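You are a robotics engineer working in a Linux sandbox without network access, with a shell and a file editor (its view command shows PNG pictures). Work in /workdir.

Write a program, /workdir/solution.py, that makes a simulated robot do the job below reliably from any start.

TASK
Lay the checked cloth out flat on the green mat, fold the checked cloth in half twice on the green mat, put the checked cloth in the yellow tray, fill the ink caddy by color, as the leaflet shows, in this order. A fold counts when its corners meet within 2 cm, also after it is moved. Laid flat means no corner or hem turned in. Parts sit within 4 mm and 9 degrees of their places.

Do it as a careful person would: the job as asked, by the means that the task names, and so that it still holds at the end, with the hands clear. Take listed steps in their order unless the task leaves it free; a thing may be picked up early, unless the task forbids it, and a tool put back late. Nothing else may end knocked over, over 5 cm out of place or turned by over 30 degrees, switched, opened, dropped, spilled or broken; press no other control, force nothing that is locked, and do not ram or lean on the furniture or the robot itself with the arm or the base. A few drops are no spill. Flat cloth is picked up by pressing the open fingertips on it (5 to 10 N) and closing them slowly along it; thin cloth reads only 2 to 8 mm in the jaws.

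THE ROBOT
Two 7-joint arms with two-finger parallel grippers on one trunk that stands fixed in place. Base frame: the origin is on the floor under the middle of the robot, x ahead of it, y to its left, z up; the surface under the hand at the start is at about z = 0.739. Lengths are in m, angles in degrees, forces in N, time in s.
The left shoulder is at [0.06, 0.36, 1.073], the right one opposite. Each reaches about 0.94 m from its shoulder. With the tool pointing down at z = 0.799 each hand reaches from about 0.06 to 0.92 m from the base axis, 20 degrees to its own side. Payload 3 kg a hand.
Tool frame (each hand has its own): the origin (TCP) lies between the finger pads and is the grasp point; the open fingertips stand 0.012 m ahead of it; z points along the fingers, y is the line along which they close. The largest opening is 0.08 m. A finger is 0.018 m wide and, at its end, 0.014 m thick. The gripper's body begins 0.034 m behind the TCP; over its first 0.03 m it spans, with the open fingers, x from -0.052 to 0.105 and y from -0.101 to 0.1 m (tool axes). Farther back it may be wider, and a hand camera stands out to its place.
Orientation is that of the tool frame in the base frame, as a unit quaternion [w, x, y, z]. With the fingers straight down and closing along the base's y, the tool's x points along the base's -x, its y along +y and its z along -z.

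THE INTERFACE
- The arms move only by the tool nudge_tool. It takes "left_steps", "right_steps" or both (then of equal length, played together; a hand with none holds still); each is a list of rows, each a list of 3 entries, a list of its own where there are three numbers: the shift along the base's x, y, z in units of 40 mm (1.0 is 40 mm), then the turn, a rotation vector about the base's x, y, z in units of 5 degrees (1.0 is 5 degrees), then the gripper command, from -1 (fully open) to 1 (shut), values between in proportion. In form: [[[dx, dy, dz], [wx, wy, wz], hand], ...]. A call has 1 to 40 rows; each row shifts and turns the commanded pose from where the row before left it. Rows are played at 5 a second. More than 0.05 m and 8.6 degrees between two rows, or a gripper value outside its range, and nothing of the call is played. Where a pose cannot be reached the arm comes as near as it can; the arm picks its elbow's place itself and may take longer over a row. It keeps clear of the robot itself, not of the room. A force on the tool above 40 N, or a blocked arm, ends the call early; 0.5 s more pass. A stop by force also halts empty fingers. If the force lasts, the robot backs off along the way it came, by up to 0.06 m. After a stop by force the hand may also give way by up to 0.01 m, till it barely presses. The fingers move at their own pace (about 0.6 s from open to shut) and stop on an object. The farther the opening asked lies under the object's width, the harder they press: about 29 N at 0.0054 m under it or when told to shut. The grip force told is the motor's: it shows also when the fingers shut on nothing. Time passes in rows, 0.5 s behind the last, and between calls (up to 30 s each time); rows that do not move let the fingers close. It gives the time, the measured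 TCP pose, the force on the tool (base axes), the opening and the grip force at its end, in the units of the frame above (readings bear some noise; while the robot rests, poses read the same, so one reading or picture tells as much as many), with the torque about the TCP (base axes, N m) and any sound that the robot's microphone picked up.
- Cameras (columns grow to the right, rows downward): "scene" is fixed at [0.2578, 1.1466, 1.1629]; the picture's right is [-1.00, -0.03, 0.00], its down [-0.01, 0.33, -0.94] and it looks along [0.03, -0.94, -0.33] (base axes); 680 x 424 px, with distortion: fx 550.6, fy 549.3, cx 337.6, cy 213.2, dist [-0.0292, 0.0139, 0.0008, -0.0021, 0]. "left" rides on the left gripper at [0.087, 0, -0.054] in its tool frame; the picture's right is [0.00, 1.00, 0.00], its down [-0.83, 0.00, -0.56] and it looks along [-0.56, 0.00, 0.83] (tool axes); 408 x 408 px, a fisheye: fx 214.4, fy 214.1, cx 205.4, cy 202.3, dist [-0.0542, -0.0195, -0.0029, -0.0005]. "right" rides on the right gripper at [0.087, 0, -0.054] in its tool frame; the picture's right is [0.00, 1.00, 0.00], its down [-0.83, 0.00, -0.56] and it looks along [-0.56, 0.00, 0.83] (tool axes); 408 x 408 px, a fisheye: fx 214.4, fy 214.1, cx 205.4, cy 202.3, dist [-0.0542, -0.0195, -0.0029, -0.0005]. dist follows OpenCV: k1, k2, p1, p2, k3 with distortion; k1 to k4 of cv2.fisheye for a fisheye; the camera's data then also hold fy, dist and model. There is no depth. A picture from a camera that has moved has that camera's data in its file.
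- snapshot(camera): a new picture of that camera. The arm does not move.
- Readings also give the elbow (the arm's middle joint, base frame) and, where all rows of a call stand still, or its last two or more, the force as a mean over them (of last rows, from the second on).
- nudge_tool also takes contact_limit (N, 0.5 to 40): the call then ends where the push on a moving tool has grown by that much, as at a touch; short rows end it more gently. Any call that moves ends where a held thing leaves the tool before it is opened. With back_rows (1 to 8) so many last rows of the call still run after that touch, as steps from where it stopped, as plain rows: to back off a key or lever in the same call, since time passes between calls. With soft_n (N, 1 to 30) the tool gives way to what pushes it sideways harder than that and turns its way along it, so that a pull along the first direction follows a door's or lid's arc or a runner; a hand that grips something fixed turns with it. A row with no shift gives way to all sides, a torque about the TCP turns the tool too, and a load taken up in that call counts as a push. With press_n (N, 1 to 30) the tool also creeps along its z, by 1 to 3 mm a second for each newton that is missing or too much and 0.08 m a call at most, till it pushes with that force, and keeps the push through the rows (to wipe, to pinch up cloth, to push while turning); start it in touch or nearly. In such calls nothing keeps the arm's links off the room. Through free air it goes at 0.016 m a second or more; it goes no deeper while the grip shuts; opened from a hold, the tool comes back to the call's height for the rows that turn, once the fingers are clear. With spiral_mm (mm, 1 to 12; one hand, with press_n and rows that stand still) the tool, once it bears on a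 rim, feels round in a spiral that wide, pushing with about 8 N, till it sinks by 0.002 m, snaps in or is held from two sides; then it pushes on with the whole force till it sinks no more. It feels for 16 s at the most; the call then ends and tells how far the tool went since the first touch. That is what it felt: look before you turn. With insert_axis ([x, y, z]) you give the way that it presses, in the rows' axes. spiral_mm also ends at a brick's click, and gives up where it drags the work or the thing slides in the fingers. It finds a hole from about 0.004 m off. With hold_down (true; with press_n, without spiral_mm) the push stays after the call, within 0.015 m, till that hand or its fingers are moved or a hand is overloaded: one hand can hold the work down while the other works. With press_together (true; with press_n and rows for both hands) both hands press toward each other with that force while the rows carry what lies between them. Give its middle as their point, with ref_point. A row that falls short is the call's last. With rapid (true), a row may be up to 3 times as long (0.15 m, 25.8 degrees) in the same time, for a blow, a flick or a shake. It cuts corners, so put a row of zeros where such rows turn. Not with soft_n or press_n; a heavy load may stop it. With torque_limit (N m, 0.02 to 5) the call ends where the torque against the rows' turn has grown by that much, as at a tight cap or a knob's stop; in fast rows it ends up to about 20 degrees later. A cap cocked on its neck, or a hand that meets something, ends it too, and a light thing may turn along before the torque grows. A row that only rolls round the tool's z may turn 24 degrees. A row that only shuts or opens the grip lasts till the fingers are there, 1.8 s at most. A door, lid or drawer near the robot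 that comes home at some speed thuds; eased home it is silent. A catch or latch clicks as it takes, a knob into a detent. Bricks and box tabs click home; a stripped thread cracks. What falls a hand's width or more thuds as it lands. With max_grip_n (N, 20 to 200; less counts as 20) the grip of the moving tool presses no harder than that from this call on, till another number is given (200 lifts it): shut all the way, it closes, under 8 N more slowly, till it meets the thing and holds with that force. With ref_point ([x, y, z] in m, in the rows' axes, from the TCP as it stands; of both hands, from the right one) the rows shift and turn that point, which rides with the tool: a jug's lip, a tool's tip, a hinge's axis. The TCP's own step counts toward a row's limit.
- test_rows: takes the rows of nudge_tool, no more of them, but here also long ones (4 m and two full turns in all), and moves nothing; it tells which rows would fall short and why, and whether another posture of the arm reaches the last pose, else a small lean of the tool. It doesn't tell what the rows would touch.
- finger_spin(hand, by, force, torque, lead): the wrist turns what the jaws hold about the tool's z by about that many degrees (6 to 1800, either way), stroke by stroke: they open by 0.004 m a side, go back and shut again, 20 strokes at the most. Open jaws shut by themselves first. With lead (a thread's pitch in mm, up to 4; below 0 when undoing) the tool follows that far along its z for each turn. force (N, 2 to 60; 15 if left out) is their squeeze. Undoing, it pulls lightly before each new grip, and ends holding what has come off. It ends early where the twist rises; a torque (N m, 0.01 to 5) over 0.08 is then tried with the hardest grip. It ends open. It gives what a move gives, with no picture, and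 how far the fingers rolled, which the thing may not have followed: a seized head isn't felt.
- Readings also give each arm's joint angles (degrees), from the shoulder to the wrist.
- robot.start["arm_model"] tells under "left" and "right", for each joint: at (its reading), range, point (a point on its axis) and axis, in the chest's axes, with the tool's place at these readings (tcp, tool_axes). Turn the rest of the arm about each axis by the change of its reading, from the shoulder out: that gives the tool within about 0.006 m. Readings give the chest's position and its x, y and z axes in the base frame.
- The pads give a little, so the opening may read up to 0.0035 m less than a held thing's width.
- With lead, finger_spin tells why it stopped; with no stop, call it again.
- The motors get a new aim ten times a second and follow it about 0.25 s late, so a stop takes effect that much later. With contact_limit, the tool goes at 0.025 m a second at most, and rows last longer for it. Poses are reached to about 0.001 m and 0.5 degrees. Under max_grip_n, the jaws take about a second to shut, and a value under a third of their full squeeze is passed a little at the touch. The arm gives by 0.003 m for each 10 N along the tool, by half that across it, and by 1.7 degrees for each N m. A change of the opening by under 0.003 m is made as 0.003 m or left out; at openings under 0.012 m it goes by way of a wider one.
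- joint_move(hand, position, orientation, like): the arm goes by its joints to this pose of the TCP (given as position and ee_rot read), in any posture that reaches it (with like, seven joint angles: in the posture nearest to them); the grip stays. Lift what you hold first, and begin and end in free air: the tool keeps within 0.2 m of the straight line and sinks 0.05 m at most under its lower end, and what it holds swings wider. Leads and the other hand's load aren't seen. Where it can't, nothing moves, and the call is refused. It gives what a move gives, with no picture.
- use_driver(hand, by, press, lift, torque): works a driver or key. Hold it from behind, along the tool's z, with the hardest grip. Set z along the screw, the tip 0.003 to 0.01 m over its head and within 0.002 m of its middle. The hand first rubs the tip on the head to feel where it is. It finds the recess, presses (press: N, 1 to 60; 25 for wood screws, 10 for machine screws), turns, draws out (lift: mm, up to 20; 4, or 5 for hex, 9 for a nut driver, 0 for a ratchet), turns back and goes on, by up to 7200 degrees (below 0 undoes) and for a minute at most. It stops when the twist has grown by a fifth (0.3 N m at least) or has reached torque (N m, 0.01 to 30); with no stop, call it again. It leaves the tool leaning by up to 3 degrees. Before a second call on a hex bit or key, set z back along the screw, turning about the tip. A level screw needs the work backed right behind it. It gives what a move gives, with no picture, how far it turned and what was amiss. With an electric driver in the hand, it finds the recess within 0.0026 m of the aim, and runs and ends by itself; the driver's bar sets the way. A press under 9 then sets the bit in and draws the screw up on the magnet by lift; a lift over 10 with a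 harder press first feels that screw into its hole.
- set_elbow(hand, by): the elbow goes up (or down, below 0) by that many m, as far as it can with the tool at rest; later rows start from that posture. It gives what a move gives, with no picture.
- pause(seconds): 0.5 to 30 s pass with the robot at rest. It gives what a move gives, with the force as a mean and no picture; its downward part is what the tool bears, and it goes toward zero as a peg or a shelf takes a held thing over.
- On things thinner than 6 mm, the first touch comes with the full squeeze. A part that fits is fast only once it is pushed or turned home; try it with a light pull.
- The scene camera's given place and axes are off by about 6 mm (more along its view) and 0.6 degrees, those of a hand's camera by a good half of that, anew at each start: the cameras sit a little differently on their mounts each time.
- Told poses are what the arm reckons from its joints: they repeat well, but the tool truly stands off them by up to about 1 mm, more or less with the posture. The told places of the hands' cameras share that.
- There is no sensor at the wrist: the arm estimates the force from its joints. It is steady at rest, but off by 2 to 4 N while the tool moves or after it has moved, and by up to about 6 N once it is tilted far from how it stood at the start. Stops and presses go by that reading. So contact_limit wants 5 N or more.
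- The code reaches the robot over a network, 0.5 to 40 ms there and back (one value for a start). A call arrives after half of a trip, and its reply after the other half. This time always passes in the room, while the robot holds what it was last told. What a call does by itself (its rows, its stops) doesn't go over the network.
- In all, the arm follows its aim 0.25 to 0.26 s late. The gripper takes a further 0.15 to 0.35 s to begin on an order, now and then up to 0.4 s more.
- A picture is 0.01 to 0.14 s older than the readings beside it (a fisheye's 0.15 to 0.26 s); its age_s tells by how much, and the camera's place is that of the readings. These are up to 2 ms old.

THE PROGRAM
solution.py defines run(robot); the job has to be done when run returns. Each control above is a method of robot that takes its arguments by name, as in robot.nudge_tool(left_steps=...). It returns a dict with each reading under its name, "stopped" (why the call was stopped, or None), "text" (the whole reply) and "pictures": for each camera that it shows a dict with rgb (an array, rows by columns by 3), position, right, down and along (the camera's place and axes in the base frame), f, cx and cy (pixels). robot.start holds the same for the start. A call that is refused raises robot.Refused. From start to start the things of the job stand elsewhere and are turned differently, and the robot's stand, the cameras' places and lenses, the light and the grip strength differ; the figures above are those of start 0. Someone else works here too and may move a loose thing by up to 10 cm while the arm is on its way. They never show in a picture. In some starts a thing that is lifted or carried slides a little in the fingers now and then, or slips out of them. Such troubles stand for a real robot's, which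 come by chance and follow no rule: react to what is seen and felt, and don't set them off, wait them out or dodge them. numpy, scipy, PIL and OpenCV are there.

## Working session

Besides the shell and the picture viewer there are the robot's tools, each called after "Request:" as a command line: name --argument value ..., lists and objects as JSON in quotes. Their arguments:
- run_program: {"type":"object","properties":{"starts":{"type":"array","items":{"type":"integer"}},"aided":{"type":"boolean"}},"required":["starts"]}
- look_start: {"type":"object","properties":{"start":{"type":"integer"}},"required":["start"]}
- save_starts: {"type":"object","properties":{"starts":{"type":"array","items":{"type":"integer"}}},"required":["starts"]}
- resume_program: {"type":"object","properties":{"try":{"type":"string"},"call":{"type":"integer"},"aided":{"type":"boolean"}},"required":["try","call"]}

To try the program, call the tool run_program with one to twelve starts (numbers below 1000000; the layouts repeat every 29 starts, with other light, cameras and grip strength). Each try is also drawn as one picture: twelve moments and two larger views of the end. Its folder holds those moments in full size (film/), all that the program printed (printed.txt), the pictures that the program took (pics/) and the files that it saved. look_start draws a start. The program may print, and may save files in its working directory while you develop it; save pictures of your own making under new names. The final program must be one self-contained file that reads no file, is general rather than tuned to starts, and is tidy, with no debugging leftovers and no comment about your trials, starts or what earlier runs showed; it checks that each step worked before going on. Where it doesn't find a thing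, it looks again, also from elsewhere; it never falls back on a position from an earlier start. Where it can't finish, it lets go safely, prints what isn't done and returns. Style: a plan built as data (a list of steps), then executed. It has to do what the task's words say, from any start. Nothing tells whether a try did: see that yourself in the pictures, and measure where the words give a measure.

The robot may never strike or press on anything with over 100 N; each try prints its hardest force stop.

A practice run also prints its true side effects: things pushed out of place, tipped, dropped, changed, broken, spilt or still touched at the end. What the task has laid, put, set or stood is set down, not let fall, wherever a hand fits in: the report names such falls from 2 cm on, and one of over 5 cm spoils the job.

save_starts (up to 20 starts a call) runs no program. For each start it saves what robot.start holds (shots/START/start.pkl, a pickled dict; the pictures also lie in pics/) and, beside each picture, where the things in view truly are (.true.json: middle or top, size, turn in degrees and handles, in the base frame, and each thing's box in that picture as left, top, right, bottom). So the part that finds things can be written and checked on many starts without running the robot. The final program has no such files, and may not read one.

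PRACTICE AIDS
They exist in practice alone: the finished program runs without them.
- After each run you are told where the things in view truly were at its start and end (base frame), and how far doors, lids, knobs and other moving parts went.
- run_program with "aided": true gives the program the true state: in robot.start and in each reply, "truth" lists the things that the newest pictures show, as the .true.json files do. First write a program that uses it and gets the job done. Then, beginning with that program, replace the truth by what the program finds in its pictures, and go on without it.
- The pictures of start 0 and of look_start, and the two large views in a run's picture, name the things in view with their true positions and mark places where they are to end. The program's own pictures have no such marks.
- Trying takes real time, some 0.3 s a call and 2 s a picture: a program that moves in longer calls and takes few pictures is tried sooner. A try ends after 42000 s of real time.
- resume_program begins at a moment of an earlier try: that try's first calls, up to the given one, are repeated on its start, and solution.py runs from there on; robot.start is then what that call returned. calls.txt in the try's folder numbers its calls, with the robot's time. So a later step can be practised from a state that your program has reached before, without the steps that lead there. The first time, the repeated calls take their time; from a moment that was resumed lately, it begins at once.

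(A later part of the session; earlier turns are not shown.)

```bash
cd /workdir && cat src/30_arms.py src/40_table.py
```

```text
# ---------------------------------------------------------------- arms

class Arms:
    """Moves the two hands by absolute poses and openings, and takes their cameras' pictures."""
    ROW_TIME = 0.2
    WRIST_BACK, WRIST_ASIDE = 0.207, 0.088
    STRETCH_RANGE = (0.235, 0.712)

    def __init__(self, robot):
        self.robot = robot
        self.state = robot.start
        chest = np.array(robot.start["chest position"])
        self.shoulder = {h: chest + [0.06, 0.36 * SIDE[h], 0.0] for h in HANDS}
        self.asked_opening = {h: FULL_OPENING for h in HANDS}
        self.mount = {h: np.zeros(6) for h in HANDS}

    def pose(self, hand):
        w, x, y, z = self.state[hand + "_ee_rot"]
        return Pose(np.array(self.state[hand + "_position"]), Rotation.from_quat([x, y, z, w]))

    def opening(self, hand):
        return self.state[hand + "_opening"]

    def picture(self, hand):
        data = self.robot.snapshot(camera=hand)["pictures"][hand]
        return Picture(data, self.pose(hand), self.opening(hand), self.mount[hand])

    def bearing(self, hand, xy):
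        return angle_of(np.asarray(xy)[:2] - self.shoulder[hand][:2])

    def twist(self, hand, pose):
        """How far the wrist is rolled from the middle of its range."""
        return wrap(pose.yaw - self.bearing(hand, pose.p) + 45 * SIDE[hand])

    def reserve(self, hand, *poses):
        """How much reach is left at the worst of the poses; below 0 where one is out of reach."""
        least = np.inf
        for pose in poses:
            x, y, z = pose.r.inv().apply(self.shoulder[hand] - pose.p)
            stretch = np.hypot(np.hypot(x, y) - self.WRIST_ASIDE, z + self.WRIST_BACK)
            least = min(least, stretch - self.STRETCH_RANGE[0], self.STRETCH_RANGE[1] - stretch,
                        (152 - abs(self.twist(hand, pose))) * 0.004)
        return least

    def within_reach(self, hand, pose, reserve=0.02):
        """The pose, shifted along the line from the shoulder as little as it takes to reach it."""
        outward = at(heading(self.bearing(hand, pose.p)), 0)
        options = (pose.shifted(outward * shift) for shift in sorted(np.arange(-100, 60) * 0.005, key=abs))
        return next((option for option in options if self.reserve(hand, option) >= reserve), pose)

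    @staticmethod
    def row(last, pose, opening):
        return [((pose.p - last.p) / 0.04).tolist(), ((pose.r * last.r.inv()).as_rotvec(degrees=True) / 5).tolist(),
                float(np.clip(1 - 2 * opening / FULL_OPENING, -1, 1))]

    def can_reach(self, hand, poses):
        """Whether the robot says that the hand gets through all the poses."""
        rows = [self.row(last, pose, self.asked_opening[hand]) for last, pose in zip([self.pose(hand)] + poses, poses)]
        return "fall short" not in self.robot.test_rows(**{hand + "_steps": rows})["text"]

    def play(self, tracks, **options):
        """Plays a list of (pose, opening) for each hand, a row for each entry. Tells why it stopped, if it did."""
        rows = {}
        for hand, track in tracks.items():
            before = [self.pose(hand)] + [pose for pose, _ in track]
            rows[hand] = [self.row(last, *entry) for last, entry in zip(before, track)]
            self.asked_opening[hand] = track[-1][1]
        for first in range(0, max(map(len, rows.values())), 40):
            steps = {hand + "_steps": rows[hand][first:first + 40] for hand in rows}
            self.state = self.robot.nudge_tool(**steps, **options)
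            if self.state["stopped"]:
                break
        return self.state["stopped"]

    def between(self, hand, start, goal, share):
        """A pose on the way to the goal, with the wrist rolling the way round that its range allows."""
        roll = (self.twist(hand, goal) - self.twist(hand, start)
                + wrap(self.bearing(hand, goal.p) - self.bearing(hand, start.p)))
        if abs(wrap(goal.yaw - start.yaw)) < 20:
            roll = wrap(goal.yaw - start.yaw)
        pose = start.towards(Pose(goal.p, turn(UP, -roll) * goal.r), share)
        return Pose(pose.p, turn(UP, roll * share) * pose.r)

    def glide(self, goals, speed=0.2, opening=None, **options):
        """One straight move of each given hand, easing off at the end. Tells why it stopped, if it did."""
        starts = {hand: self.pose(hand) for hand in goals}
        rows = 1.0
        for hand, goal in goals.items():
            distance, angle = starts[hand].gap(self.between(hand, starts[hand], goal, 0.1))
            rows = max(rows, 10 * distance / (speed * self.ROW_TIME), 10 * angle / 7.5)
        pace = np.ones(int(np.ceil(rows)))
        if speed > 0.06 and rows > 1:
            pace = np.r_[0.5, pace[1:], 0.45, 0.15]
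        shares = np.cumsum(pace) / pace.sum()
        return self.play({hand: [(self.between(hand, starts[hand], goal, share),
                                  self.asked_opening[hand] if opening is None else opening) for share in shares]
                          for hand, goal in goals.items()}, **options)

    def move(self, goals, speed=0.2, opening=None, within=0.004):
        """Brings each given hand to its goal, or raises Trouble."""
        for _ in range(3):
            stopped = self.glide(goals, speed, opening)
            gaps = np.array([self.pose(hand).gap(goal) for hand, goal in goals.items()]).max(0)
            if gaps[0] <= within and gaps[1] <= 0.5 + 400 * within:
                return
            if stopped and "force" in stopped:
                raise Trouble("a hand met something on its way")
        if gaps[0] > within + 0.006 or gaps[1] > 5:
            raise Trouble("a hand cannot reach its goal")

    def lift(self, hands, height, speed=0.15):
        self.move({hand: self.pose(hand).raised(height) for hand in hands}, speed, within=0.01)

    def set_opening(self, hands, opening, **options):
        return self.play({hand: [(self.pose(hand), opening)] for hand in hands}, **options)

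    def swing_elbow_out(self, hand):
        """Close to the shoulder, the arm presses steadily only with its elbow low."""
        above = self.state[hand + "_elbow"][2] - self.shoulder[hand][2]
        if np.linalg.norm((self.pose(hand).p - self.shoulder[hand])[:2]) < 0.42 and above > 0.18:
            self.state = self.robot.set_elbow(hand=hand, by=0.16 - above)

    def is_wound_up(self, hand, goal):
        """Whether the shoulder would come near the end of its range on the way to the goal."""
        swing = wrap(self.bearing(hand, goal.p) - self.bearing(hand, self.pose(hand).p))
        return abs(self.state[hand + "_joint angles"][0] + swing) > 160

    def unwind(self, hand):
        """Brings the elbow up over the shoulder, with the hand where it is."""
        self.state = self.robot.joint_move(hand=hand, position=self.state[hand + "_position"],
                                           orientation=self.state[hand + "_ee_rot"], like=[0, 0, 0, 130, 0, 55, 0])

    def touch_down(self, hand, goal, force=5.0, speed=0.015):
        """Goes slowly towards the goal until the hand meets something; tells whether it did."""
        return bool(self.glide({hand: goal}, speed, contact_limit=force))


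# ---------------------------------------------------------------- colours

def greenness(rgb):
    red, green, blue = np.moveaxis(rgb, -1, 0)
    return np.where(green > 0.95 * blue, (green - red) / (green + red + 12), 0.0)


def redness(rgb):
    red, green, blue = np.moveaxis(rgb, -1, 0)
    return (red - green - np.maximum(green - blue, 0)) / (red + green + 12)


def yellowness(rgb):
    red, green, blue = np.moveaxis(rgb, -1, 0)
    return (np.minimum(red, green) - blue - 0.5 * np.abs(red - green)) / (green + blue + 12)


def blueness(rgb):
    red, green, blue = np.moveaxis(rgb, -1, 0)
    return np.where(blue > green, (blue - red) / (blue + red + 12), 0.0)


def without_cast(rgb, bare_table):
    """The colours rescaled so that the bare table, which covers much of the given mask, is grey."""
    samples = rgb[bare_table]
    if len(samples) < 30:
        return rgb
    paleness = samples.min(1)
    pale = samples[paleness >= np.percentile(paleness, 60)]
    unclipped = pale[pale.max(1) < 250]
    white = np.median(unclipped if len(unclipped) > 0.2 * len(pale) else pale, 0) + 1
    return rgb * (white.mean() / white)


# ---------------------------------------------------------------- table and mat

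MAT_SIZE = np.array([0.37, 0.41])
MAT_THICKNESS = 0.002
LEAFLET_SLOPE = 1.7


def rough_mat(pictures):
    """The mat's place from its green, or None where too little of it shows."""
    grid = Grid(Rect(np.array([0.62, 0.0]), np.array([1.0, 2.0]), 0.0), 0.005)
    green, other = np.zeros(grid.shape, bool), np.zeros(grid.shape, bool)
    for picture in pictures:
        rgb, seen = picture.colours(at(grid.xy, ROUGH_TABLE_Z))
        green |= seen & (greenness(rgb) > 0.15)
        other |= seen & ~grid.closed(redness(rgb) > 0.2, 0.02)
    patches = grid.patches(grid.opened(green, 0.01), 0.4 * MAT_SIZE.prod())
    if not patches:
        return None
    votes = cv2.GaussianBlur(np.where(patches[0], 1.0, -1.0 * other), (0, 0), 1.0)
    spots = Grid(Rect(np.zeros(2), MAT_SIZE, 0.0), 0.005).xy
    box = Rect.around(grid.xy[patches[0]]).seen_along(0)

    def placed(v):
        return Rect(box.centre + v[:2] / 100, MAT_SIZE, box.yaw + v[2])

    return placed(minimize(lambda v: -grid.read(votes, placed(v).world(spots)).mean(), np.zeros(3),
                           method="Nelder-Mead", options={"initial_simplex": np.vstack([np.zeros(3), np.eye(3)])}).x)


def mat_edge_pixels(picture):
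    """Where the mat's green meets the bare table, to a fraction of a pixel."""
    rgb = cv2.GaussianBlur(picture.rgb, (0, 0), 0.8)
    green = ndimage.binary_opening(greenness(rgb) > 0.13, iterations=2)
    spoilt = ndimage.binary_dilation((redness(rgb) > 0.2) | (picture.clear == 0), iterations=7)
    rim = np.argwhere(green & ~ndimage.binary_erosion(green) & ~spoilt)
    outward = -np.stack(np.gradient(ndimage.gaussian_filter(green * 1.0, 2.5)), -1)[tuple(rim.T)]
    outward /= np.maximum(np.linalg.norm(outward, axis=1, keepdims=True), 1e-9)
    steps = np.linspace(-3.5, 4.5, 17)
    profile = ndimage.map_coordinates(rgb[..., 0], (rim + steps[:, None, None] * outward).T, order=1)
    dark, light = profile[:, :1], profile[:, -1:]
    rise = np.clip((profile - dark) / np.maximum(light - dark, 1), 0, 1)
    edge = rim + outward * (steps[-1] + 0.25 - 0.5 * rise.sum(1, keepdims=True))
    return edge[light[:, 0] > 1.8 * dark[:, 0], ::-1]


class Table:
    """Knows where the mat lies and how high, and brings the hands and their cameras about over it."""

    def __init__(self, arms):
        self.arms = arms
        self.mat = self.edge = None
        self.mat_z = ROUGH_TABLE_Z + MAT_THICKNESS

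    @property
    def z(self):
        return self.mat_z - MAT_THICKNESS

    def shortfall(self, hand, spots, r):
        """How much reach the hand lacks to work at all the spots with this orientation."""
        poses = [on_tips(xy, self.mat_z + height, r) for xy in spots for height in (0.0, 0.1)]
        return max(0.018 - self.arms.reserve(hand, *poses), 0.0)

    def leaning(self, hand, spots, yaw, lean=0.0):
        """The orientation along yaw, as near to the given lean as lets the hand work at all the spots."""
        leans = sorted(range(-40, 23, 2), key=lambda other: abs(other - lean))
        return min((facing(yaw, other) for other in leans), key=lambda r: self.shortfall(hand, spots, r))

    def stance(self, spots, yaws, hands=HANDS):
        """The hand that suits work at the spots best, and its orientation at each: along one of the yaws or against it."""
        def strain(option):
            hand, rs = option
            twist = max(abs(self.arms.twist(hand, on_tips(xy, self.z, r))) for xy, r in zip(spots, rs))
            distance = np.linalg.norm(np.mean(spots, 0) - self.arms.shoulder[hand][:2])
            return (max(200 * self.shortfall(hand, [xy], r) + 8 * (1 + r.apply(UP)[2]) for xy, r in zip(spots, rs))
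                    + (twist / 150) ** 2 + abs(distance - 0.5))

        return min(((hand, [self.leaning(hand, [xy], yaw + flip) for xy in spots])
                    for hand, yaw, flip in product(hands, yaws, (0, 180))), key=strain)

    def rest_pose(self, hand, clear_of):
        """A place for an idle hand, up and well to its own side of the given point."""
        aside = np.clip(SIDE[hand] * clear_of[1] + 0.42, 0.30, 0.85)
        xy = np.array([0.38, SIDE[hand] * aside])
        return Pose(at(xy, self.z + 0.27), facing(self.arms.bearing(hand, xy)))

    def make_room(self, hand, xy):
        """Takes the other hand out of the way of work at xy."""
        other = OTHER[hand]
        now, rest = self.arms.pose(other), self.rest_pose(other, xy)
        if SIDE[other] * (rest.p[1] - now.p[1]) > 0.07:
            self.travel({other: rest})

    def travel(self, goals, opening=None, clearance=0.11, speed=0.24):
        """Takes hands to their goals, keeping that high over the table on the way."""
        def lifted(pose):
            return pose.raised(max(0.0, self.z + clearance - pose.p[2]))

        starts = {hand: self.arms.pose(hand) for hand in goals}
        if any(pose.p[2] < self.z + clearance - 0.01 for pose in starts.values()):
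            self.arms.move({hand: lifted(pose) for hand, pose in starts.items()}, speed, within=0.01)
        for hand, goal in goals.items():
            if self.arms.asked_opening[hand] and self.arms.is_wound_up(hand, goal):
                self.unwind(hand)
            self.turn_within_reach(hand, lifted(goal), speed)
        self.arms.move({hand: lifted(pose) for hand, pose in goals.items()}, speed, opening, within=0.008)
        if any(pose.p[2] < self.z + clearance for pose in goals.values()):
            self.arms.move(goals, min(speed, 0.15))

    def unwind(self, hand):
        ahead = at(self.arms.shoulder[hand][:2] + [0.44, 0.0], self.z + 0.3)
        self.make_room(hand, ahead)
        self.arms.move({hand: Pose(ahead, facing(0))}, within=0.02)
        self.arms.unwind(hand)

    def turn_within_reach(self, hand, goal, speed):
        """Where the straight way to the goal leaves the arm's reach, turns the hand at an easy distance first."""
        arms, start = self.arms, self.arms.pose(hand)
        if arms.reserve(hand, *(arms.between(hand, start, goal, share) for share in np.linspace(0.1, 0.9, 9))) < 0:
            easy = arms.shoulder[hand][:2] + 0.55 * heading(arms.bearing(hand, (start.p + goal.p) / 2))
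            for r in (start.r, goal.r):
                arms.move({hand: Pose(at(easy, max(start.p[2], goal.p[2])), r)}, speed, within=0.02)

    def short_of_leaflet(self, pose):
        """The pose, drawn back as far as it takes to keep the gripper off the leaflet, which leans behind the mat."""
        corners = pose.p + pose.r.apply(BODY_CORNERS)
        x, y = self.mat.local(corners).T
        excess = (x - MAT_SIZE[0] / 2 - (corners[:, 2] - self.z) / LEAFLET_SLOPE).max() + 0.02
        return pose.shifted(at(self.mat.axes[0], 0) * -excess) if excess > 0 and y.min() < 0.19 else pose

    def look_from(self, hand, pose):
        pose = self.arms.within_reach(hand, self.short_of_leaflet(pose))
        self.make_room(hand, pose.p)
        self.travel({hand: pose}, FULL_OPENING if self.arms.asked_opening[hand] else 0.0)
        return self.arms.picture(hand)

    def look_at(self, hand, xy, height, yaw=None, lean=-12.0):
        """A picture of the spot xy from about that height."""
        yaw = self.arms.bearing(hand, xy) if yaw is None else yaw
        r = facing(yaw, lean)
        eye = at(xy - heading(yaw) * 0.05 * height, self.z + height)
        return self.look_from(hand, Pose(eye - r.apply([0.087, 0.0, -0.054]), r))

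    def nearer_hand(self, xy):
        return min(HANDS, key=lambda hand: abs(np.linalg.norm(xy - self.arms.shoulder[hand][:2]) - 0.45))

    def find_mat(self):
        arms = self.arms
        pictures = [arms.picture(hand) for hand in HANDS]
        for aside in (0.22, 0.6, None):
            self.mat = rough_mat(pictures)
            if self.mat is not None:
                return
            if aside is not None:
                self.travel({h: Pose(np.array([0.45, aside * SIDE[h], 1.15]), facing(0)) for h in HANDS})
                pictures += [arms.picture(hand) for hand in HANDS]
        raise Trouble("the green mat is not to be seen")

    def survey(self):
        """Finds the mat, feels its height, and learns from its edges how the cameras sit on the hands."""
        self.find_mat()
        feeler = self.nearer_hand(self.mat.centre)
        views = {}
        for hand in (OTHER[feeler], feeler):
            bearing = self.arms.bearing(hand, self.mat.centre)
            views[hand] = [self.look_at(hand, self.mat.centre, height, bearing + swing * SIDE[hand], lean)
                           for height, swing, lean in ((0.24, 50, -20), (0.32, 0, -10), (0.18, -30, 5),
                                                       (0.22, -100, -15))]
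        self.fit_cameras(views, height_felt=False)
        self.feel_mat(feeler, views[feeler])
        self.fit_cameras(views, height_felt=True)

    def find_edge(self):
        """Finds how far before the mat's middle the table ends."""
        spot = self.mat.world([-MAT_SIZE[0] / 2, 0.0])
        band = Grid(Rect(spot - self.mat.axes[0] * 0.045, np.array([0.08, 0.36]), self.mat.yaw), 0.001)
        rgb, seen = plan_view([self.look_at(self.nearer_hand(spot), spot, 0.22, self.mat.yaw)], band, self.z)
        rise = np.percentile(np.gradient(rgb.min(-1), axis=0) * seen, 65, axis=1)
        self.edge = self.mat.local(band.xy[ndimage.gaussian_filter1d(rise, 1.0).argmax(), 0])[0]

    def feel_mat(self, hand, pictures):
        grid = Grid(self.mat, 0.005)
        rgb, _ = plan_view(pictures, grid, self.mat_z)
        room = ndimage.distance_transform_edt(np.pad(grid.closed(greenness(rgb) > 0.12, 0.005), 1))[1:-1, 1:-1]
        spot = grid.world(np.unravel_index(room.argmax(), room.shape))
        pose = Pose(at(spot, self.mat_z + FINGERTIP), facing(self.arms.pose(hand).yaw))
        self.travel({hand: pose.raised(0.018)}, opening=0.02)
        if not self.arms.touch_down(hand, pose.raised(-0.02)):
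            raise Trouble("the mat is not where it was seen")
        self.mat_z = self.arms.pose(hand).p[2] - FINGERTIP
        self.arms.lift([hand], 0.1)

    def fit_cameras(self, views, height_felt):
        edges = {hand: [mat_edge_pixels(picture) for picture in views[hand]] for hand in HANDS}

        def unpack(v):
            mat = Rect(self.mat.centre + v[:2] * 0.01, MAT_SIZE + v[4] * 0.001, self.mat.yaw + v[2])
            z = self.mat_z + (0.0 if height_felt else v[3] * 0.01)
            return mat, z, dict(zip(HANDS, v[5:].reshape(2, 6) * MOUNT_SPREAD))

        def misses(v):
            mat, z, mounts = unpack(v)
            out = []
            for hand in HANDS:
                for picture, pixels in zip(views[hand], edges[hand]):
                    picture.remount(mounts[hand])
                    points = picture.on_level(pixels, z)
                    pixel_size = ((points - picture.eye) ** 2).sum(1) / (picture.eye[2] - z) / picture.focal[0]
                    out.append(mat.inset(points) / pixel_size)
            return np.concatenate(out)

        v = np.zeros(17)
        for gate, scale in ((15.0, 2.0), (2.0, 0.4)):
            near = np.abs(misses(v)) < gate
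            if near.sum() < 600:
                raise Trouble("the mat's edges are not to be made out")
            v = least_squares(lambda v: np.r_[misses(v)[near], 0.3 * v], v, loss="soft_l1", f_scale=scale).x
        self.mat, self.mat_z, self.arms.mount = unpack(v)
```

```bash
cd /workdir && cat src/50_sight.py
```

```text
# ---------------------------------------------------------------- seeing the cloth and the tray

CLOTH_SIDE = 0.302
CLOTH_THICKNESS = 0.0011
CHECK_PERIOD = CLOTH_SIDE / 12
TRAY_SIDE = 0.195
TRAY_RIM = 0.028
TRAY_FLOOR = 0.004
LAUNDRY_HEIGHT = 0.038


def table_view(table, pictures, z, cell):
    """The mat and the table to its left in the plan view, in true colours: grid, colours and what is in view."""
    mat = table.mat
    grid = Grid(Rect(mat.world([0.125, 0.22]), np.array([0.65, 0.96]), mat.yaw), cell)
    rgb, seen = plan_view(pictures, grid, z)
    return grid, without_cast(rgb, seen & (mat.inset(grid.xy) < -0.01)), seen


def tray_in(table, picture):
    """The tray's rim, fitted to those of its edges that nothing covers; None where too little of it shows."""
    grid, rgb, seen = table_view(table, [picture], table.z + TRAY_RIM, 0.002)
    patches = grid.patches(grid.opened(grid.closed(seen & (yellowness(rgb) > 0.1), 0.004), 0.004), 0.3 * TRAY_SIDE ** 2)
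    if not patches:
        return None
    outline = grid.outline(patches[0])
    covered = grid.grown(~seen, 0.006) | grid.grown(grid.opened(redness(rgb) > 0.2, 0.002), 0.022)
    edges = outline[grid.read(covered, outline) < 0.5]
    box = Rect.around(outline)

    def placed(v):
        return Rect(box.centre + v[:2] / 1000, np.full(2, TRAY_SIDE), box.yaw + v[2])

    def misses(v):
        return 1000 * np.r_[placed(v).inset(edges), np.minimum(placed(v).inset(outline), 0)]

    tray = placed(least_squares(misses, np.zeros(3), loss="soft_l1").x)
    return tray if np.sum(np.abs(tray.inset(edges)) < 0.005) * grid.cell > 1.5 * TRAY_SIDE else None


class Sight:
    """The cloth as the pictures show it in the plan view."""

    def __init__(self, table, pictures, height=0.002):
        grid, rgb, seen = table_view(table, pictures, table.mat_z + height, 0.0015)
        self.grid, self.seen, self.pictures = grid, seen, pictures
        yellow = grid.opened(seen & (yellowness(rgb) > 0.1), 0.006)
        self.laundry = grid.opened(seen & (blueness(rgb) > 0.1) & (table.mat.inset(grid.xy) < -0.005), 0.004)
        self.red = red = np.where(seen, redness(rgb), 0.0)
        checks = grid.opened(red > 0.2, 0.002)
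        checked = grid.closed((red > 0.07) & grid.grown(checks, 0.012), 0.014)
        inset = table.mat.inset(grid.xy)
        mask = seen & (greenness(rgb) < 0.1) & (checked | (inset > 0.005)) & ~yellow & ~self.laundry
        patches = grid.patches(grid.opened(mask, 0.003) & grid.grown(checks, 0.03), 0.003)
        if not patches:
            raise Trouble("the cloth is not to be seen")
        self.mask = ndimage.binary_fill_holes(patches[0])
        self.area = grid.area(self.mask)
        self.middle = grid.xy[self.mask].mean(0)
        self.outline = grid.outline(self.mask)
        self.edges = self.outline[grid.read(grid.grown(seen, -0.005), self.outline) > 0.5]
        self.rect = Rect.along(self.outline).seen_along(table.mat.yaw)

    def extent(self, frame, aside):
        """Where the cloth begins and ends along the frame's first axis, that far aside of it."""
        local = frame.local(self.outline)
        band = local[np.abs(local[:, 1] - aside) < 0.012, 0]
        if not (np.any(band < 0) and np.any(band > 0)):
            raise Trouble("the cloth does not lie as it should")
        return np.median(band[band < 0]), np.median(band[band > 0])

    def halfway(self, frame, aside):
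        """The place along the frame's first axis that has as many checks before it as behind it."""
        begin, end = self.extent(frame, aside)
        band = Grid(Rect(frame.world([(begin + end) / 2, aside]), np.array([end - begin - 0.004, CHECK_PERIOD]),
                         frame.yaw), 0.001)
        stripes = self.grid.read(self.red, band.xy).mean(1)
        along = frame.local(band.xy[:, 0])[:, 0]
        wave = (stripes - ndimage.gaussian_filter1d(stripes, 20)) * np.exp(-2j * np.pi * along / CHECK_PERIOD)
        phase = np.unwrap(np.angle(ndimage.gaussian_filter1d(wave, 14, mode="constant")))
        count = along / CHECK_PERIOD + phase / (2 * np.pi)
        stripe_edge = np.round(count[0] + count[-1] - 0.5) / 2 + 0.25
        return np.interp(stripe_edge, count, along)

    def corners(self):
        """The outline's outermost points towards the corners of its rectangle."""
        outward = np.sign(self.rect.local(self.rect.corners()))
        return self.outline[(self.rect.local(self.outline) @ outward.T).argmax(0)]

    def corner_gaps(self):
        """How far the cloth stays from each corner of its rectangle."""
        return cKDTree(self.outline).query(self.rect.corners())[0]

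    def follow(self, frame, outline):
        """Where a frame has gone, judged by a part of the outline that was seen with it before."""
        local, edges = frame.local(outline), cKDTree(self.edges)

        def moved(v):
            return Rect(frame.centre + v[:2] / 1000, frame.size, frame.yaw + v[2] / 2)

        def misses(v):
            return np.r_[edges.query(moved(v).world(local))[0] * 1000, 0.1 * v]

        v = np.zeros(3)
        for scale in (6.0, 1.5):
            v = least_squares(misses, v, loss="cauchy", f_scale=scale).x
        return moved(v)
```

```bash
cd /workdir && cat src/60_cloth.py
```

```text
# ---------------------------------------------------------------- handling the cloth

PLEAT_WIDTH = 0.044
OVERHANG = 0.02
HEM = 0.037
DIPS = ((30, 0.028), (25, 0.026), (22, 0.023), (19, 0.02), (17, 0.017), (14, 0.013))


@dataclass
class Hold:
    """How a hand takes an end of the folded cloth: turned by yaw and leant against that end's frame."""
    hand: str
    yaw: float
    lean: float

    def pose(self, frame, along, z, tilt, opening=0.0):
        """The fingers swung ahead by tilt, with the lower one's tip at a point of the frame's first axis."""
        ahead, r = at(frame.axes[0], 0), facing(frame.yaw + self.yaw, self.lean)
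        swing = turn(np.cross(ahead, UP), tilt)
        offset = ahead * np.sign(tilt) * opening / 2 - r.apply(UP) * FINGERTIP
        return Pose(at(frame.world([along, 0.0]), z) + swing.apply(offset), swing * r)


class Fingers:
    """What the fingers do to cloth: pinch, pat, slide and let go."""
    HOVER = 0.028

    def __init__(self, table):
        self.table, self.arms = table, table.arms

    def hover(self, poses, opening, clearance=0.09):
        self.table.travel({hand: pose.raised(self.HOVER) for hand, pose in poses.items()}, opening, clearance)

    def land(self, poses):
        for hand in poses:
            self.arms.swing_elbow_out(hand)
        self.arms.move({hand: pose.raised(0.009) for hand, pose in poses.items()}, 0.05)
        for hand, pose in poses.items():
            if not self.arms.touch_down(hand, pose.raised(-0.012)):
                raise Trouble("the fingers met no surface")

    def pinch(self, poses, width):
        """Presses the open fingers on the cloth and closes them along it."""
        self.land(poses)
        for _ in range(4):
            openings = np.linspace(width, 0.0, int(width / 0.0039) + 2).repeat(2)
            if not self.arms.play({hand: [(Pose(self.arms.pose(hand).p, pose.r), opening) for opening in openings]
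                                   for hand, pose in poses.items()}, press_n=8):
                break
            width = max(self.arms.opening(hand) for hand in poses)
        self.arms.move({hand: self.arms.pose(hand).raised(0.01) for hand in poses}, 0.05, opening=0.0)

    def holding(self, hands, layers=1):
        return all(self.arms.opening(hand) >= 0.85 * layers * CLOTH_THICKNESS for hand in hands)

    def carry(self, paths):
        """Takes the held cloth along a list of poses for each hand."""
        while self.arms.play({hand: [(pose, 0.0) for pose in path] for hand, path in paths.items()}):
            hand, path = next(iter(paths.items()))
            reached = int(np.argmin([self.arms.pose(hand).gap(pose)[0] for pose in path]))
            if not self.holding(paths) or reached == len(path) - 1:
                break
            paths = {hand: path[reached + 1:] for hand, path in paths.items()}
        if not self.holding(paths):
            raise Trouble("the cloth slipped from the fingers")

    def draw(self, goals, speed=0.1):
        self.arms.move(goals, speed, within=0.008)
        if not self.holding(goals):
            raise Trouble("the cloth slipped from the fingers")

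    def unpleat(self, hands, ahead):
        """Lets go with the fingers pressed down, so that the front one draws the pleat out ahead."""
        poses = {hand: self.arms.pose(hand) for hand in hands}
        self.land({hand: on_tips(pose.tip, self.table.mat_z, pose.r) for hand, pose in poses.items()})
        self.arms.play({hand: [(self.arms.pose(hand).shifted(at(ahead, 0) * 0.55 * opening), opening)
                               for opening in np.arange(0.012, 0.06, 0.005)] for hand in hands}, press_n=3)
        self.arms.lift(hands, self.HOVER)

    def let_go(self, hands, ahead):
        """Opens the fingers a little, towards the side that the held fold is to fall on."""
        self.arms.play({hand: [(self.arms.pose(hand).shifted(at(ahead, 0) * (opening / 2 - 0.004)), opening)
                               for opening in (0.012, 0.018, 0.024, 0.03)] for hand in hands})
        self.arms.lift(hands, 0.05)

    def pat(self, spots, yaw, layers, opening=0.02, floor=None):
        """Presses the cloth flat at each of the spots."""
        floor = self.table.mat_z if floor is None else floor
        hand, rs = self.table.stance(spots, [yaw])
        self.table.make_room(hand, min(spots, key=lambda xy: SIDE[hand] * xy[1]))
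        poses = [on_tips(xy, floor + layers * CLOTH_THICKNESS - 0.001, r) for xy, r in zip(spots, rs)]
        self.hover({hand: poses[0]}, opening)
        track = []
        for last, pose in zip(poses[:1] + poses, poses):
            shares = np.linspace(0, 1, int(np.ceil(np.max(np.divide(last.gap(pose), [0.04, 7])))) + 1)[1:]
            track += [last.towards(pose, share).raised(self.HOVER) for share in shares]
            track += [pose.raised(height) for height in (0.024, 0.014, 0.005, 0.0, 0.0, 0.0, 0.016, self.HOVER)]
        self.arms.play({hand: [(pose, opening) for pose in track]})

    def slide(self, ways, opening):
        """Presses the fingertips on the cloth at the first of their poses, and slides it along through the others."""
        starts = {hand: way[0] for hand, way in ways.items()}
        self.hover(starts, opening)
        self.land(starts)
        for leg in range(1, max(map(len, ways.values()))):
            distance, angle = np.max([way[leg - 1].gap(way[leg]) for way in ways.values()], 0)
            shares = np.r_[0, np.linspace(0, 1, int(max(distance / 0.012, angle / 3, 3)) + 1)]
            sunk = {hand: self.arms.pose(hand).p[2] - way[leg - 1].p[2] for hand, way in ways.items()}
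            if self.arms.play({hand: [(way[leg - 1].towards(way[leg], share).raised(sunk[hand]), opening) for share in shares]
                               for hand, way in ways.items()}, press_n=5):
                break
        self.arms.lift(ways, self.HOVER)

    def turn_about(self, start, goal):
        """Slides folded cloth from one frame to another, with the open fingers pressed on its middle."""
        table, swing = self.table, wrap(goal.yaw - start.yaw)

        def way(hand, yaw):
            r = table.leaning(hand, [start.centre], yaw - swing)
            return [on_tips(start.centre, table.mat_z, r), on_tips(goal.centre, table.mat_z, turn(UP, swing) * r)]

        def ease(option):
            hand, poses = option
            return min(self.arms.reserve(hand, *poses), 0.1) - poses[0].r.apply(UP)[2]

        hand, poses = max(((hand, way(hand, goal.yaw + yaw)) for hand, yaw in product(HANDS, (90, -90))), key=ease)
        table.make_room(hand, min(start.centre, goal.centre, key=lambda xy: SIDE[hand] * xy[1]))
        self.slide({hand: poses}, 0.07)

    def take_overhang(self, hold, end, layers):
        """Reaches under the end that stands out over the table's edge, turns it up and takes it by its faces."""
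        table, arms, hand = self.table, self.arms, hold.hand
        edge = table.edge - table.mat.local(end.centre)[0]
        table.make_room(hand, end.centre)
        table.travel({hand: hold.pose(end, -0.006, table.z + 0.05, 20, FULL_OPENING)}, FULL_OPENING)
        for tilt, dip in DIPS:
            way = [hold.pose(end, along, table.z + height, tilt, FULL_OPENING) for along, height in (
                (-0.006, 0.02), (-0.006, -dip), (min(dip * np.tan(np.radians(tilt)) - 0.002, edge - 0.004), -dip),
                (edge - 0.004, 0.002), (edge + 0.006, 0.012))]
            if arms.can_reach(hand, [pose.raised(-0.005) for pose in way]):
                break
        for pose in way:
            arms.move({hand: pose}, 0.05)
        arms.play({hand: [(hold.pose(end, edge + 0.006, table.z + 0.012, tilt, opening), opening)
                          for opening in np.r_[np.linspace(0.07, 0, 8), 0, 0, 0]]})
        if not self.holding([hand], layers):
            raise Trouble("the fingers did not catch all layers of the cloth")


class Cloth:
    """The steps of the job that concern the cloth."""
    HOME = np.array([0.0, 0.03])

    def __init__(self, table):
        self.table, self.arms, self.fingers = table, table.arms, Fingers(table)

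    def look(self, spots, height=0.22, thickness=0.002, hand=None):
        hand = hand or self.table.nearer_hand(np.mean(spots, 0))
        return Sight(self.table, [self.table.look_at(hand, xy, height, self.table.mat.yaw) for xy in spots], thickness)

    def look_at_mat(self):
        return self.look(self.table.mat.world(self.HOME + [[-0.05, 0.0], [0.06, 0.0]]), 0.27)

    def is_flat(self, sight):
        return sight.rect.size.min() > CLOTH_SIDE - 0.012 and sight.corner_gaps().max() < 0.013

    def lift_over_step(self, sight):
        """Lifts the spread cloth's leading edge from the table over the mat's edge, where sliding fingers would catch."""
        table, mat, fingers = self.table, self.table.mat, self.fingers
        corner, tray = sight.corners()[3], tray_in(table, sight.pictures[0])
        spots = corner + np.array(list(product((-0.038, -0.06, -0.08), (0.012, 0.018, 0.024, 0.03)))) @ sight.rect.axes
        usable = (mat.inset(spots) < -0.014) & (tray.inset(spots) < -0.04 if tray else True)
        spot = spots[usable.argmax()]
        goal = spot - mat.axes[1] * (0.03 - mat.inset(spot))
        hand, (r, _) = table.stance([spot, goal], [sight.rect.yaw + 90])
        table.make_room(hand, spot)
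        fingers.hover({hand: on_tips(spot, table.z, r)}, PLEAT_WIDTH)
        fingers.pinch({hand: on_tips(spot, table.z, r)}, PLEAT_WIDTH)
        for xy in (spot, goal):
            fingers.draw({hand: on_tips(xy, table.mat_z + 0.018, r)}, 0.03)
        fingers.unpleat([hand], sight.rect.axes[0])

    def draw_onto_mat(self, sight):
        """Slides the spread cloth by its leading corner past the tray and onto the mat, as far as one hand reaches."""
        table, mat = self.table, self.table.mat
        inward = np.array([-0.016, 0.007])
        start = mat.local(sight.corners()[3] + inward @ sight.rect.axes)
        goal = self.HOME + inward + np.array([0.5, -0.5]) * CLOTH_SIDE - [0.06, 0.0]
        bend = np.array([min(start[0], goal[0] - 0.05), min(start[1], goal[1] + 0.03)])
        spots = mat.world([*np.linspace(start, bend, 4), goal])
        for count in range(len(spots), 1, -1):
            hand, rs = table.stance(spots[:count], [mat.yaw + 90])
            if all(r.apply(UP)[2] < -0.98 for r in rs):
                break
        table.make_room(hand, min(spots[:count], key=lambda xy: SIDE[hand] * xy[1]))
        self.fingers.slide({hand: [on_tips(xy, table.mat_z, r) for xy, r in zip(spots, rs)]}, 0.012)
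        return count == len(spots)

    def square_up(self, sight):
        """Draws the spread cloth to its place on the mat by its two far corners."""
        table, mat = self.table, self.table.mat
        starts, goals = {}, {}
        for hand, corner in zip(HANDS, sight.corners()[[0, 3]]):
            inward = np.array([-0.025, -0.03 * SIDE[hand]])
            start = corner + inward @ sight.rect.axes
            goal = mat.world(self.HOME + inward + np.array([1, SIDE[hand]]) * CLOTH_SIDE / 2)
            _, (r, _) = table.stance([goal, start], [mat.yaw - SIDE[hand] * yaw for yaw in (35, 60, 90)], [hand])
            starts[hand], goals[hand] = on_tips(start, table.mat_z, r), on_tips(goal, table.mat_z, r)
        table.travel({hand: pose.shifted([0, 0.05 * SIDE[hand], 0.12]) for hand, pose in starts.items()})
        self.fingers.slide({hand: [starts[hand], goals[hand]] for hand in HANDS}, 0.012)

    def lay_flat(self):
        mat = self.table.mat
        sight = self.look([mat.world([-0.02, 0.34])], 0.3)
        if mat.inset(sight.corners()[3]) < 0.012:
            self.lift_over_step(sight)
            sight = self.look([mat.world([-0.02, 0.28])], 0.3)
        if not self.draw_onto_mat(sight):
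            self.draw_onto_mat(self.look([mat.world([-0.02, 0.15])], 0.3))
        self.square_up(self.look_at_mat())

    def fold_once(self):
        """Lifts the cloth by its middle line, so that the halves hang together, and lays it down trailing."""
        table, fingers, mat = self.table, self.fingers, self.table.mat
        piece = self.look_at_mat().rect
        lane = Rect(mat.world(self.HOME + [np.clip(0.565 - mat.centre[0], -0.015, 0.065), 0.0]), MAT_SIZE, mat.yaw)
        aside = {hand: 0.086 * SIDE[hand] for hand in HANDS}
        upright = {hand: table.leaning(hand, lane.world([[x, aside[hand]] for x in (-0.1, 0.1)]),
                                       lane.yaw - 90 * SIDE[hand], 10.0) for hand in HANDS}

        def pose(hand, frame, along, height):
            return on_tips(frame.world([along, aside[hand]]), table.mat_z + height,
                           turn(UP, frame.yaw - lane.yaw) * upright[hand])

        table.travel({hand: pose(hand, piece, 0, 0.13).shifted([0, 0.06 * SIDE[hand], 0]) for hand in HANDS}, PLEAT_WIDTH)
        grips = {hand: pose(hand, piece, Sight(table, [self.arms.picture(hand)]).halfway(piece, aside[hand]), 0)
                 for hand in HANDS}
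        fingers.hover(grips, PLEAT_WIDTH)
        fingers.pinch(grips, PLEAT_WIDTH)
        fingers.draw({hand: pose(hand, piece, 0.02, 0.08) for hand in HANDS})
        fingers.draw({hand: pose(hand, lane, 0.11, 0.16) for hand in HANDS})
        fingers.carry({hand: [pose(hand, lane, along, np.interp(along, [-0.08, 0.04, 0.12], [0.008, 0.115, 0.138]))
                              for along in np.linspace(0.1, -0.1, 23)] for hand in HANDS})
        fingers.let_go(HANDS, -lane.axes[0])
        fingers.pat(lane.world([[-0.108, y] for y in np.linspace(0.12, -0.12, 4)]), lane.yaw, 2)

    def choose_hold(self, lanes, goals):
        """The easiest way to take an end at the table's edge: the hold, the lane to take it in and the tilt at its goals.

        Goals gives, for a hold and the end's frame, the poses to be reached under each tilt, the best tilt first.
        """
        table, options = self.table, []
        for hand, yaw, lean, lane in product(HANDS, (90, -90), (0, -12), lanes):
            hold, end = Hold(hand, yaw, lean), table.mat.shifted([table.edge - OVERHANG, lane])
            takes = [hold.pose(end, 0.0, table.z + height, 30, FULL_OPENING) for height in (-0.03, 0.1)]
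            for rank, (tilt, poses) in enumerate(goals(hold, end).items()):
                reserve = self.arms.reserve(hand, *takes, *poses)
                strain = (200 * max(0.015 - reserve, 0) - 3 * min(reserve, 0.04) + 0.5 * rank - 0.04 * lean
                          + 2 * abs(lane) + abs(self.arms.twist(hand, takes[0])) / 2000
                          + (yaw > 0 and lane < -0.06))
                options.append((strain, hold, lane, tilt))
        return min(options, key=lambda option: option[0])[1:]

    def over_edge(self, sight, end, overhang, lane):
        """Slides the cloth so that a frame on its end stands out over the table's edge; gives that frame as it then is."""
        table = self.table
        outline, middle = end.local(sight.outline), end.local(sight.middle)
        goal = table.mat.shifted([table.edge - overhang, lane])
        for _ in range(3):
            self.fingers.turn_about(end.shifted(middle), goal.shifted(middle))
            sight = self.look([goal.world(middle + [0.02, 0.0])], 0.24, 0.004)
            end = sight.follow(goal.shifted(middle), goal.world(outline[outline[:, 0] > 0.05])).shifted(-middle)
            if abs(goal.local(end.centre)[0]) < 0.005 and abs(wrap(end.yaw - goal.yaw)) < 5:
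                return end
        raise Trouble("the cloth does not slide to the table's edge")

    def fold_again(self):
        """Turns the strip's right end to the table's edge, takes it there and lays it on the other end."""
        table, mat, fingers, aside = self.table, self.table.mat, self.fingers, ASIDE
        low = table.mat_z + 0.01
        hold, lane, tilt = self.choose_hold(np.linspace(-0.09, 0.09, 7), lambda hold, end: {
            tilt: [hold.pose(end, CLOTH_SIDE + 0.02, low, tilt, 0.04)] for tilt in (-22, -12, -2)})
        sight = self.look(mat.world(self.HOME + [[0.0, -0.1], [0.0, 0.1]]), 0.22, 0.004)
        strip = sight.rect.seen_along(mat.yaw + 90)
        hind, front = sight.extent(strip, aside)
        end = self.over_edge(sight, strip.shifted([hind, aside]), OVERHANG, lane)
        fingers.take_overhang(hold, end, 2)
        hand, goal = hold.hand, end.shifted([front - hind - HEM, SHIFT])
        start = self.arms.pose(hand)
        fingers.carry({hand: [start.towards(hold.pose(goal, 0.0, low, tilt), (1 - np.cos(angle)) / 2).raised(ARC * np.sin(angle))
                              for angle in np.linspace(0, np.pi, 25)[1:]]})
        self.arms.picture(hand)
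        self.arms.play({hand: [(hold.pose(goal, along, low, tilt, min(along, 0.04)), min(along, 0.04))
                               for along in np.linspace(0.012, 0.04 if tilt < -15 else 0.055, 7)]})
        self.arms.lift([hand], 0.05)
        rep(self.arms, 'released')
        packet = Rect(end.world([0.75 * CLOTH_SIDE, -aside]), np.full(2, CLOTH_SIDE / 2), end.yaw)
        fingers.pat(packet.world(PATS), packet.yaw + 90, 4)
        return packet

    def find_tray(self):
        table = self.table
        spot = table.mat.world([0.15, 0.34])
        hand = table.nearer_hand(spot)
        for height in (0.3, 0.22):
            tray = tray_in(table, table.look_at(hand, spot, height, table.mat.yaw))
            spot = tray.centre
        return tray

    def stow(self, packet):
        """Turns the packet's loose corners to the table's edge, takes them there and lays the packet trailing into the tray."""
        table, fingers, mat = self.table, self.fingers, self.table.mat
        floor = table.z + TRAY_FLOOR
        tray = self.find_tray().seen_along(mat.yaw)
        diagonal = Rect(tray.centre, tray.size, tray.yaw + 45)

        def laying(hold):
            return [hold.pose(diagonal, along, floor + np.interp(along, *LAY), np.interp(along, [-0.06, -0.02], [20, 40]))
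                    for along in np.linspace(LAY[0][-1], LAY[0][0], 18)]

        hold, lane, tilt = self.choose_hold(np.linspace(-0.09, 0.09, 7), lambda hold, end: {20: laying(hold)[::17]})
        sight = self.look([packet.centre], 0.22, 0.006)
        packet = sight.rect.seen_along(packet.yaw)
        end = self.over_edge(sight, Rect(packet.corners()[3], packet.size, packet.yaw + 135), 0.027, lane)
        fingers.take_overhang(hold, end, 4)
        hand = hold.hand
        for along, height in ((0.03, 0.07), (0.06, 0.14), (0.13, 0.22)):
            fingers.draw({hand: hold.pose(end, along, floor + height, 40)})
        fingers.draw({hand: laying(hold)[0].raised(0.06)})
        rep(self.arms, 'over'); self.arms.picture(hand)
        fingers.draw({hand: laying(hold)[0]})
        fingers.carry({hand: laying(hold)})
        rep(self.arms, 'laid'); self.arms.picture(hand)
        self.arms.play({hand: [(hold.pose(diagonal, LAY[0][0] - 0.7 * opening, floor + 0.012 + 0.3 * opening, tilt, opening), opening)
                               for opening in np.linspace(0.012, 0.036, 6)]})
        self.arms.lift([hand], 0.05)
        rep(self.arms, 'released')
        p = self.look([tray.centre], 0.17, 0.008, hand).rect
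        fingers.pat(p.world([[0.0, 0.0], [-0.045, -0.045]]), tray.yaw, 4, floor=floor)
        self.look([tray.centre], 0.17, 0.008, hand)
```

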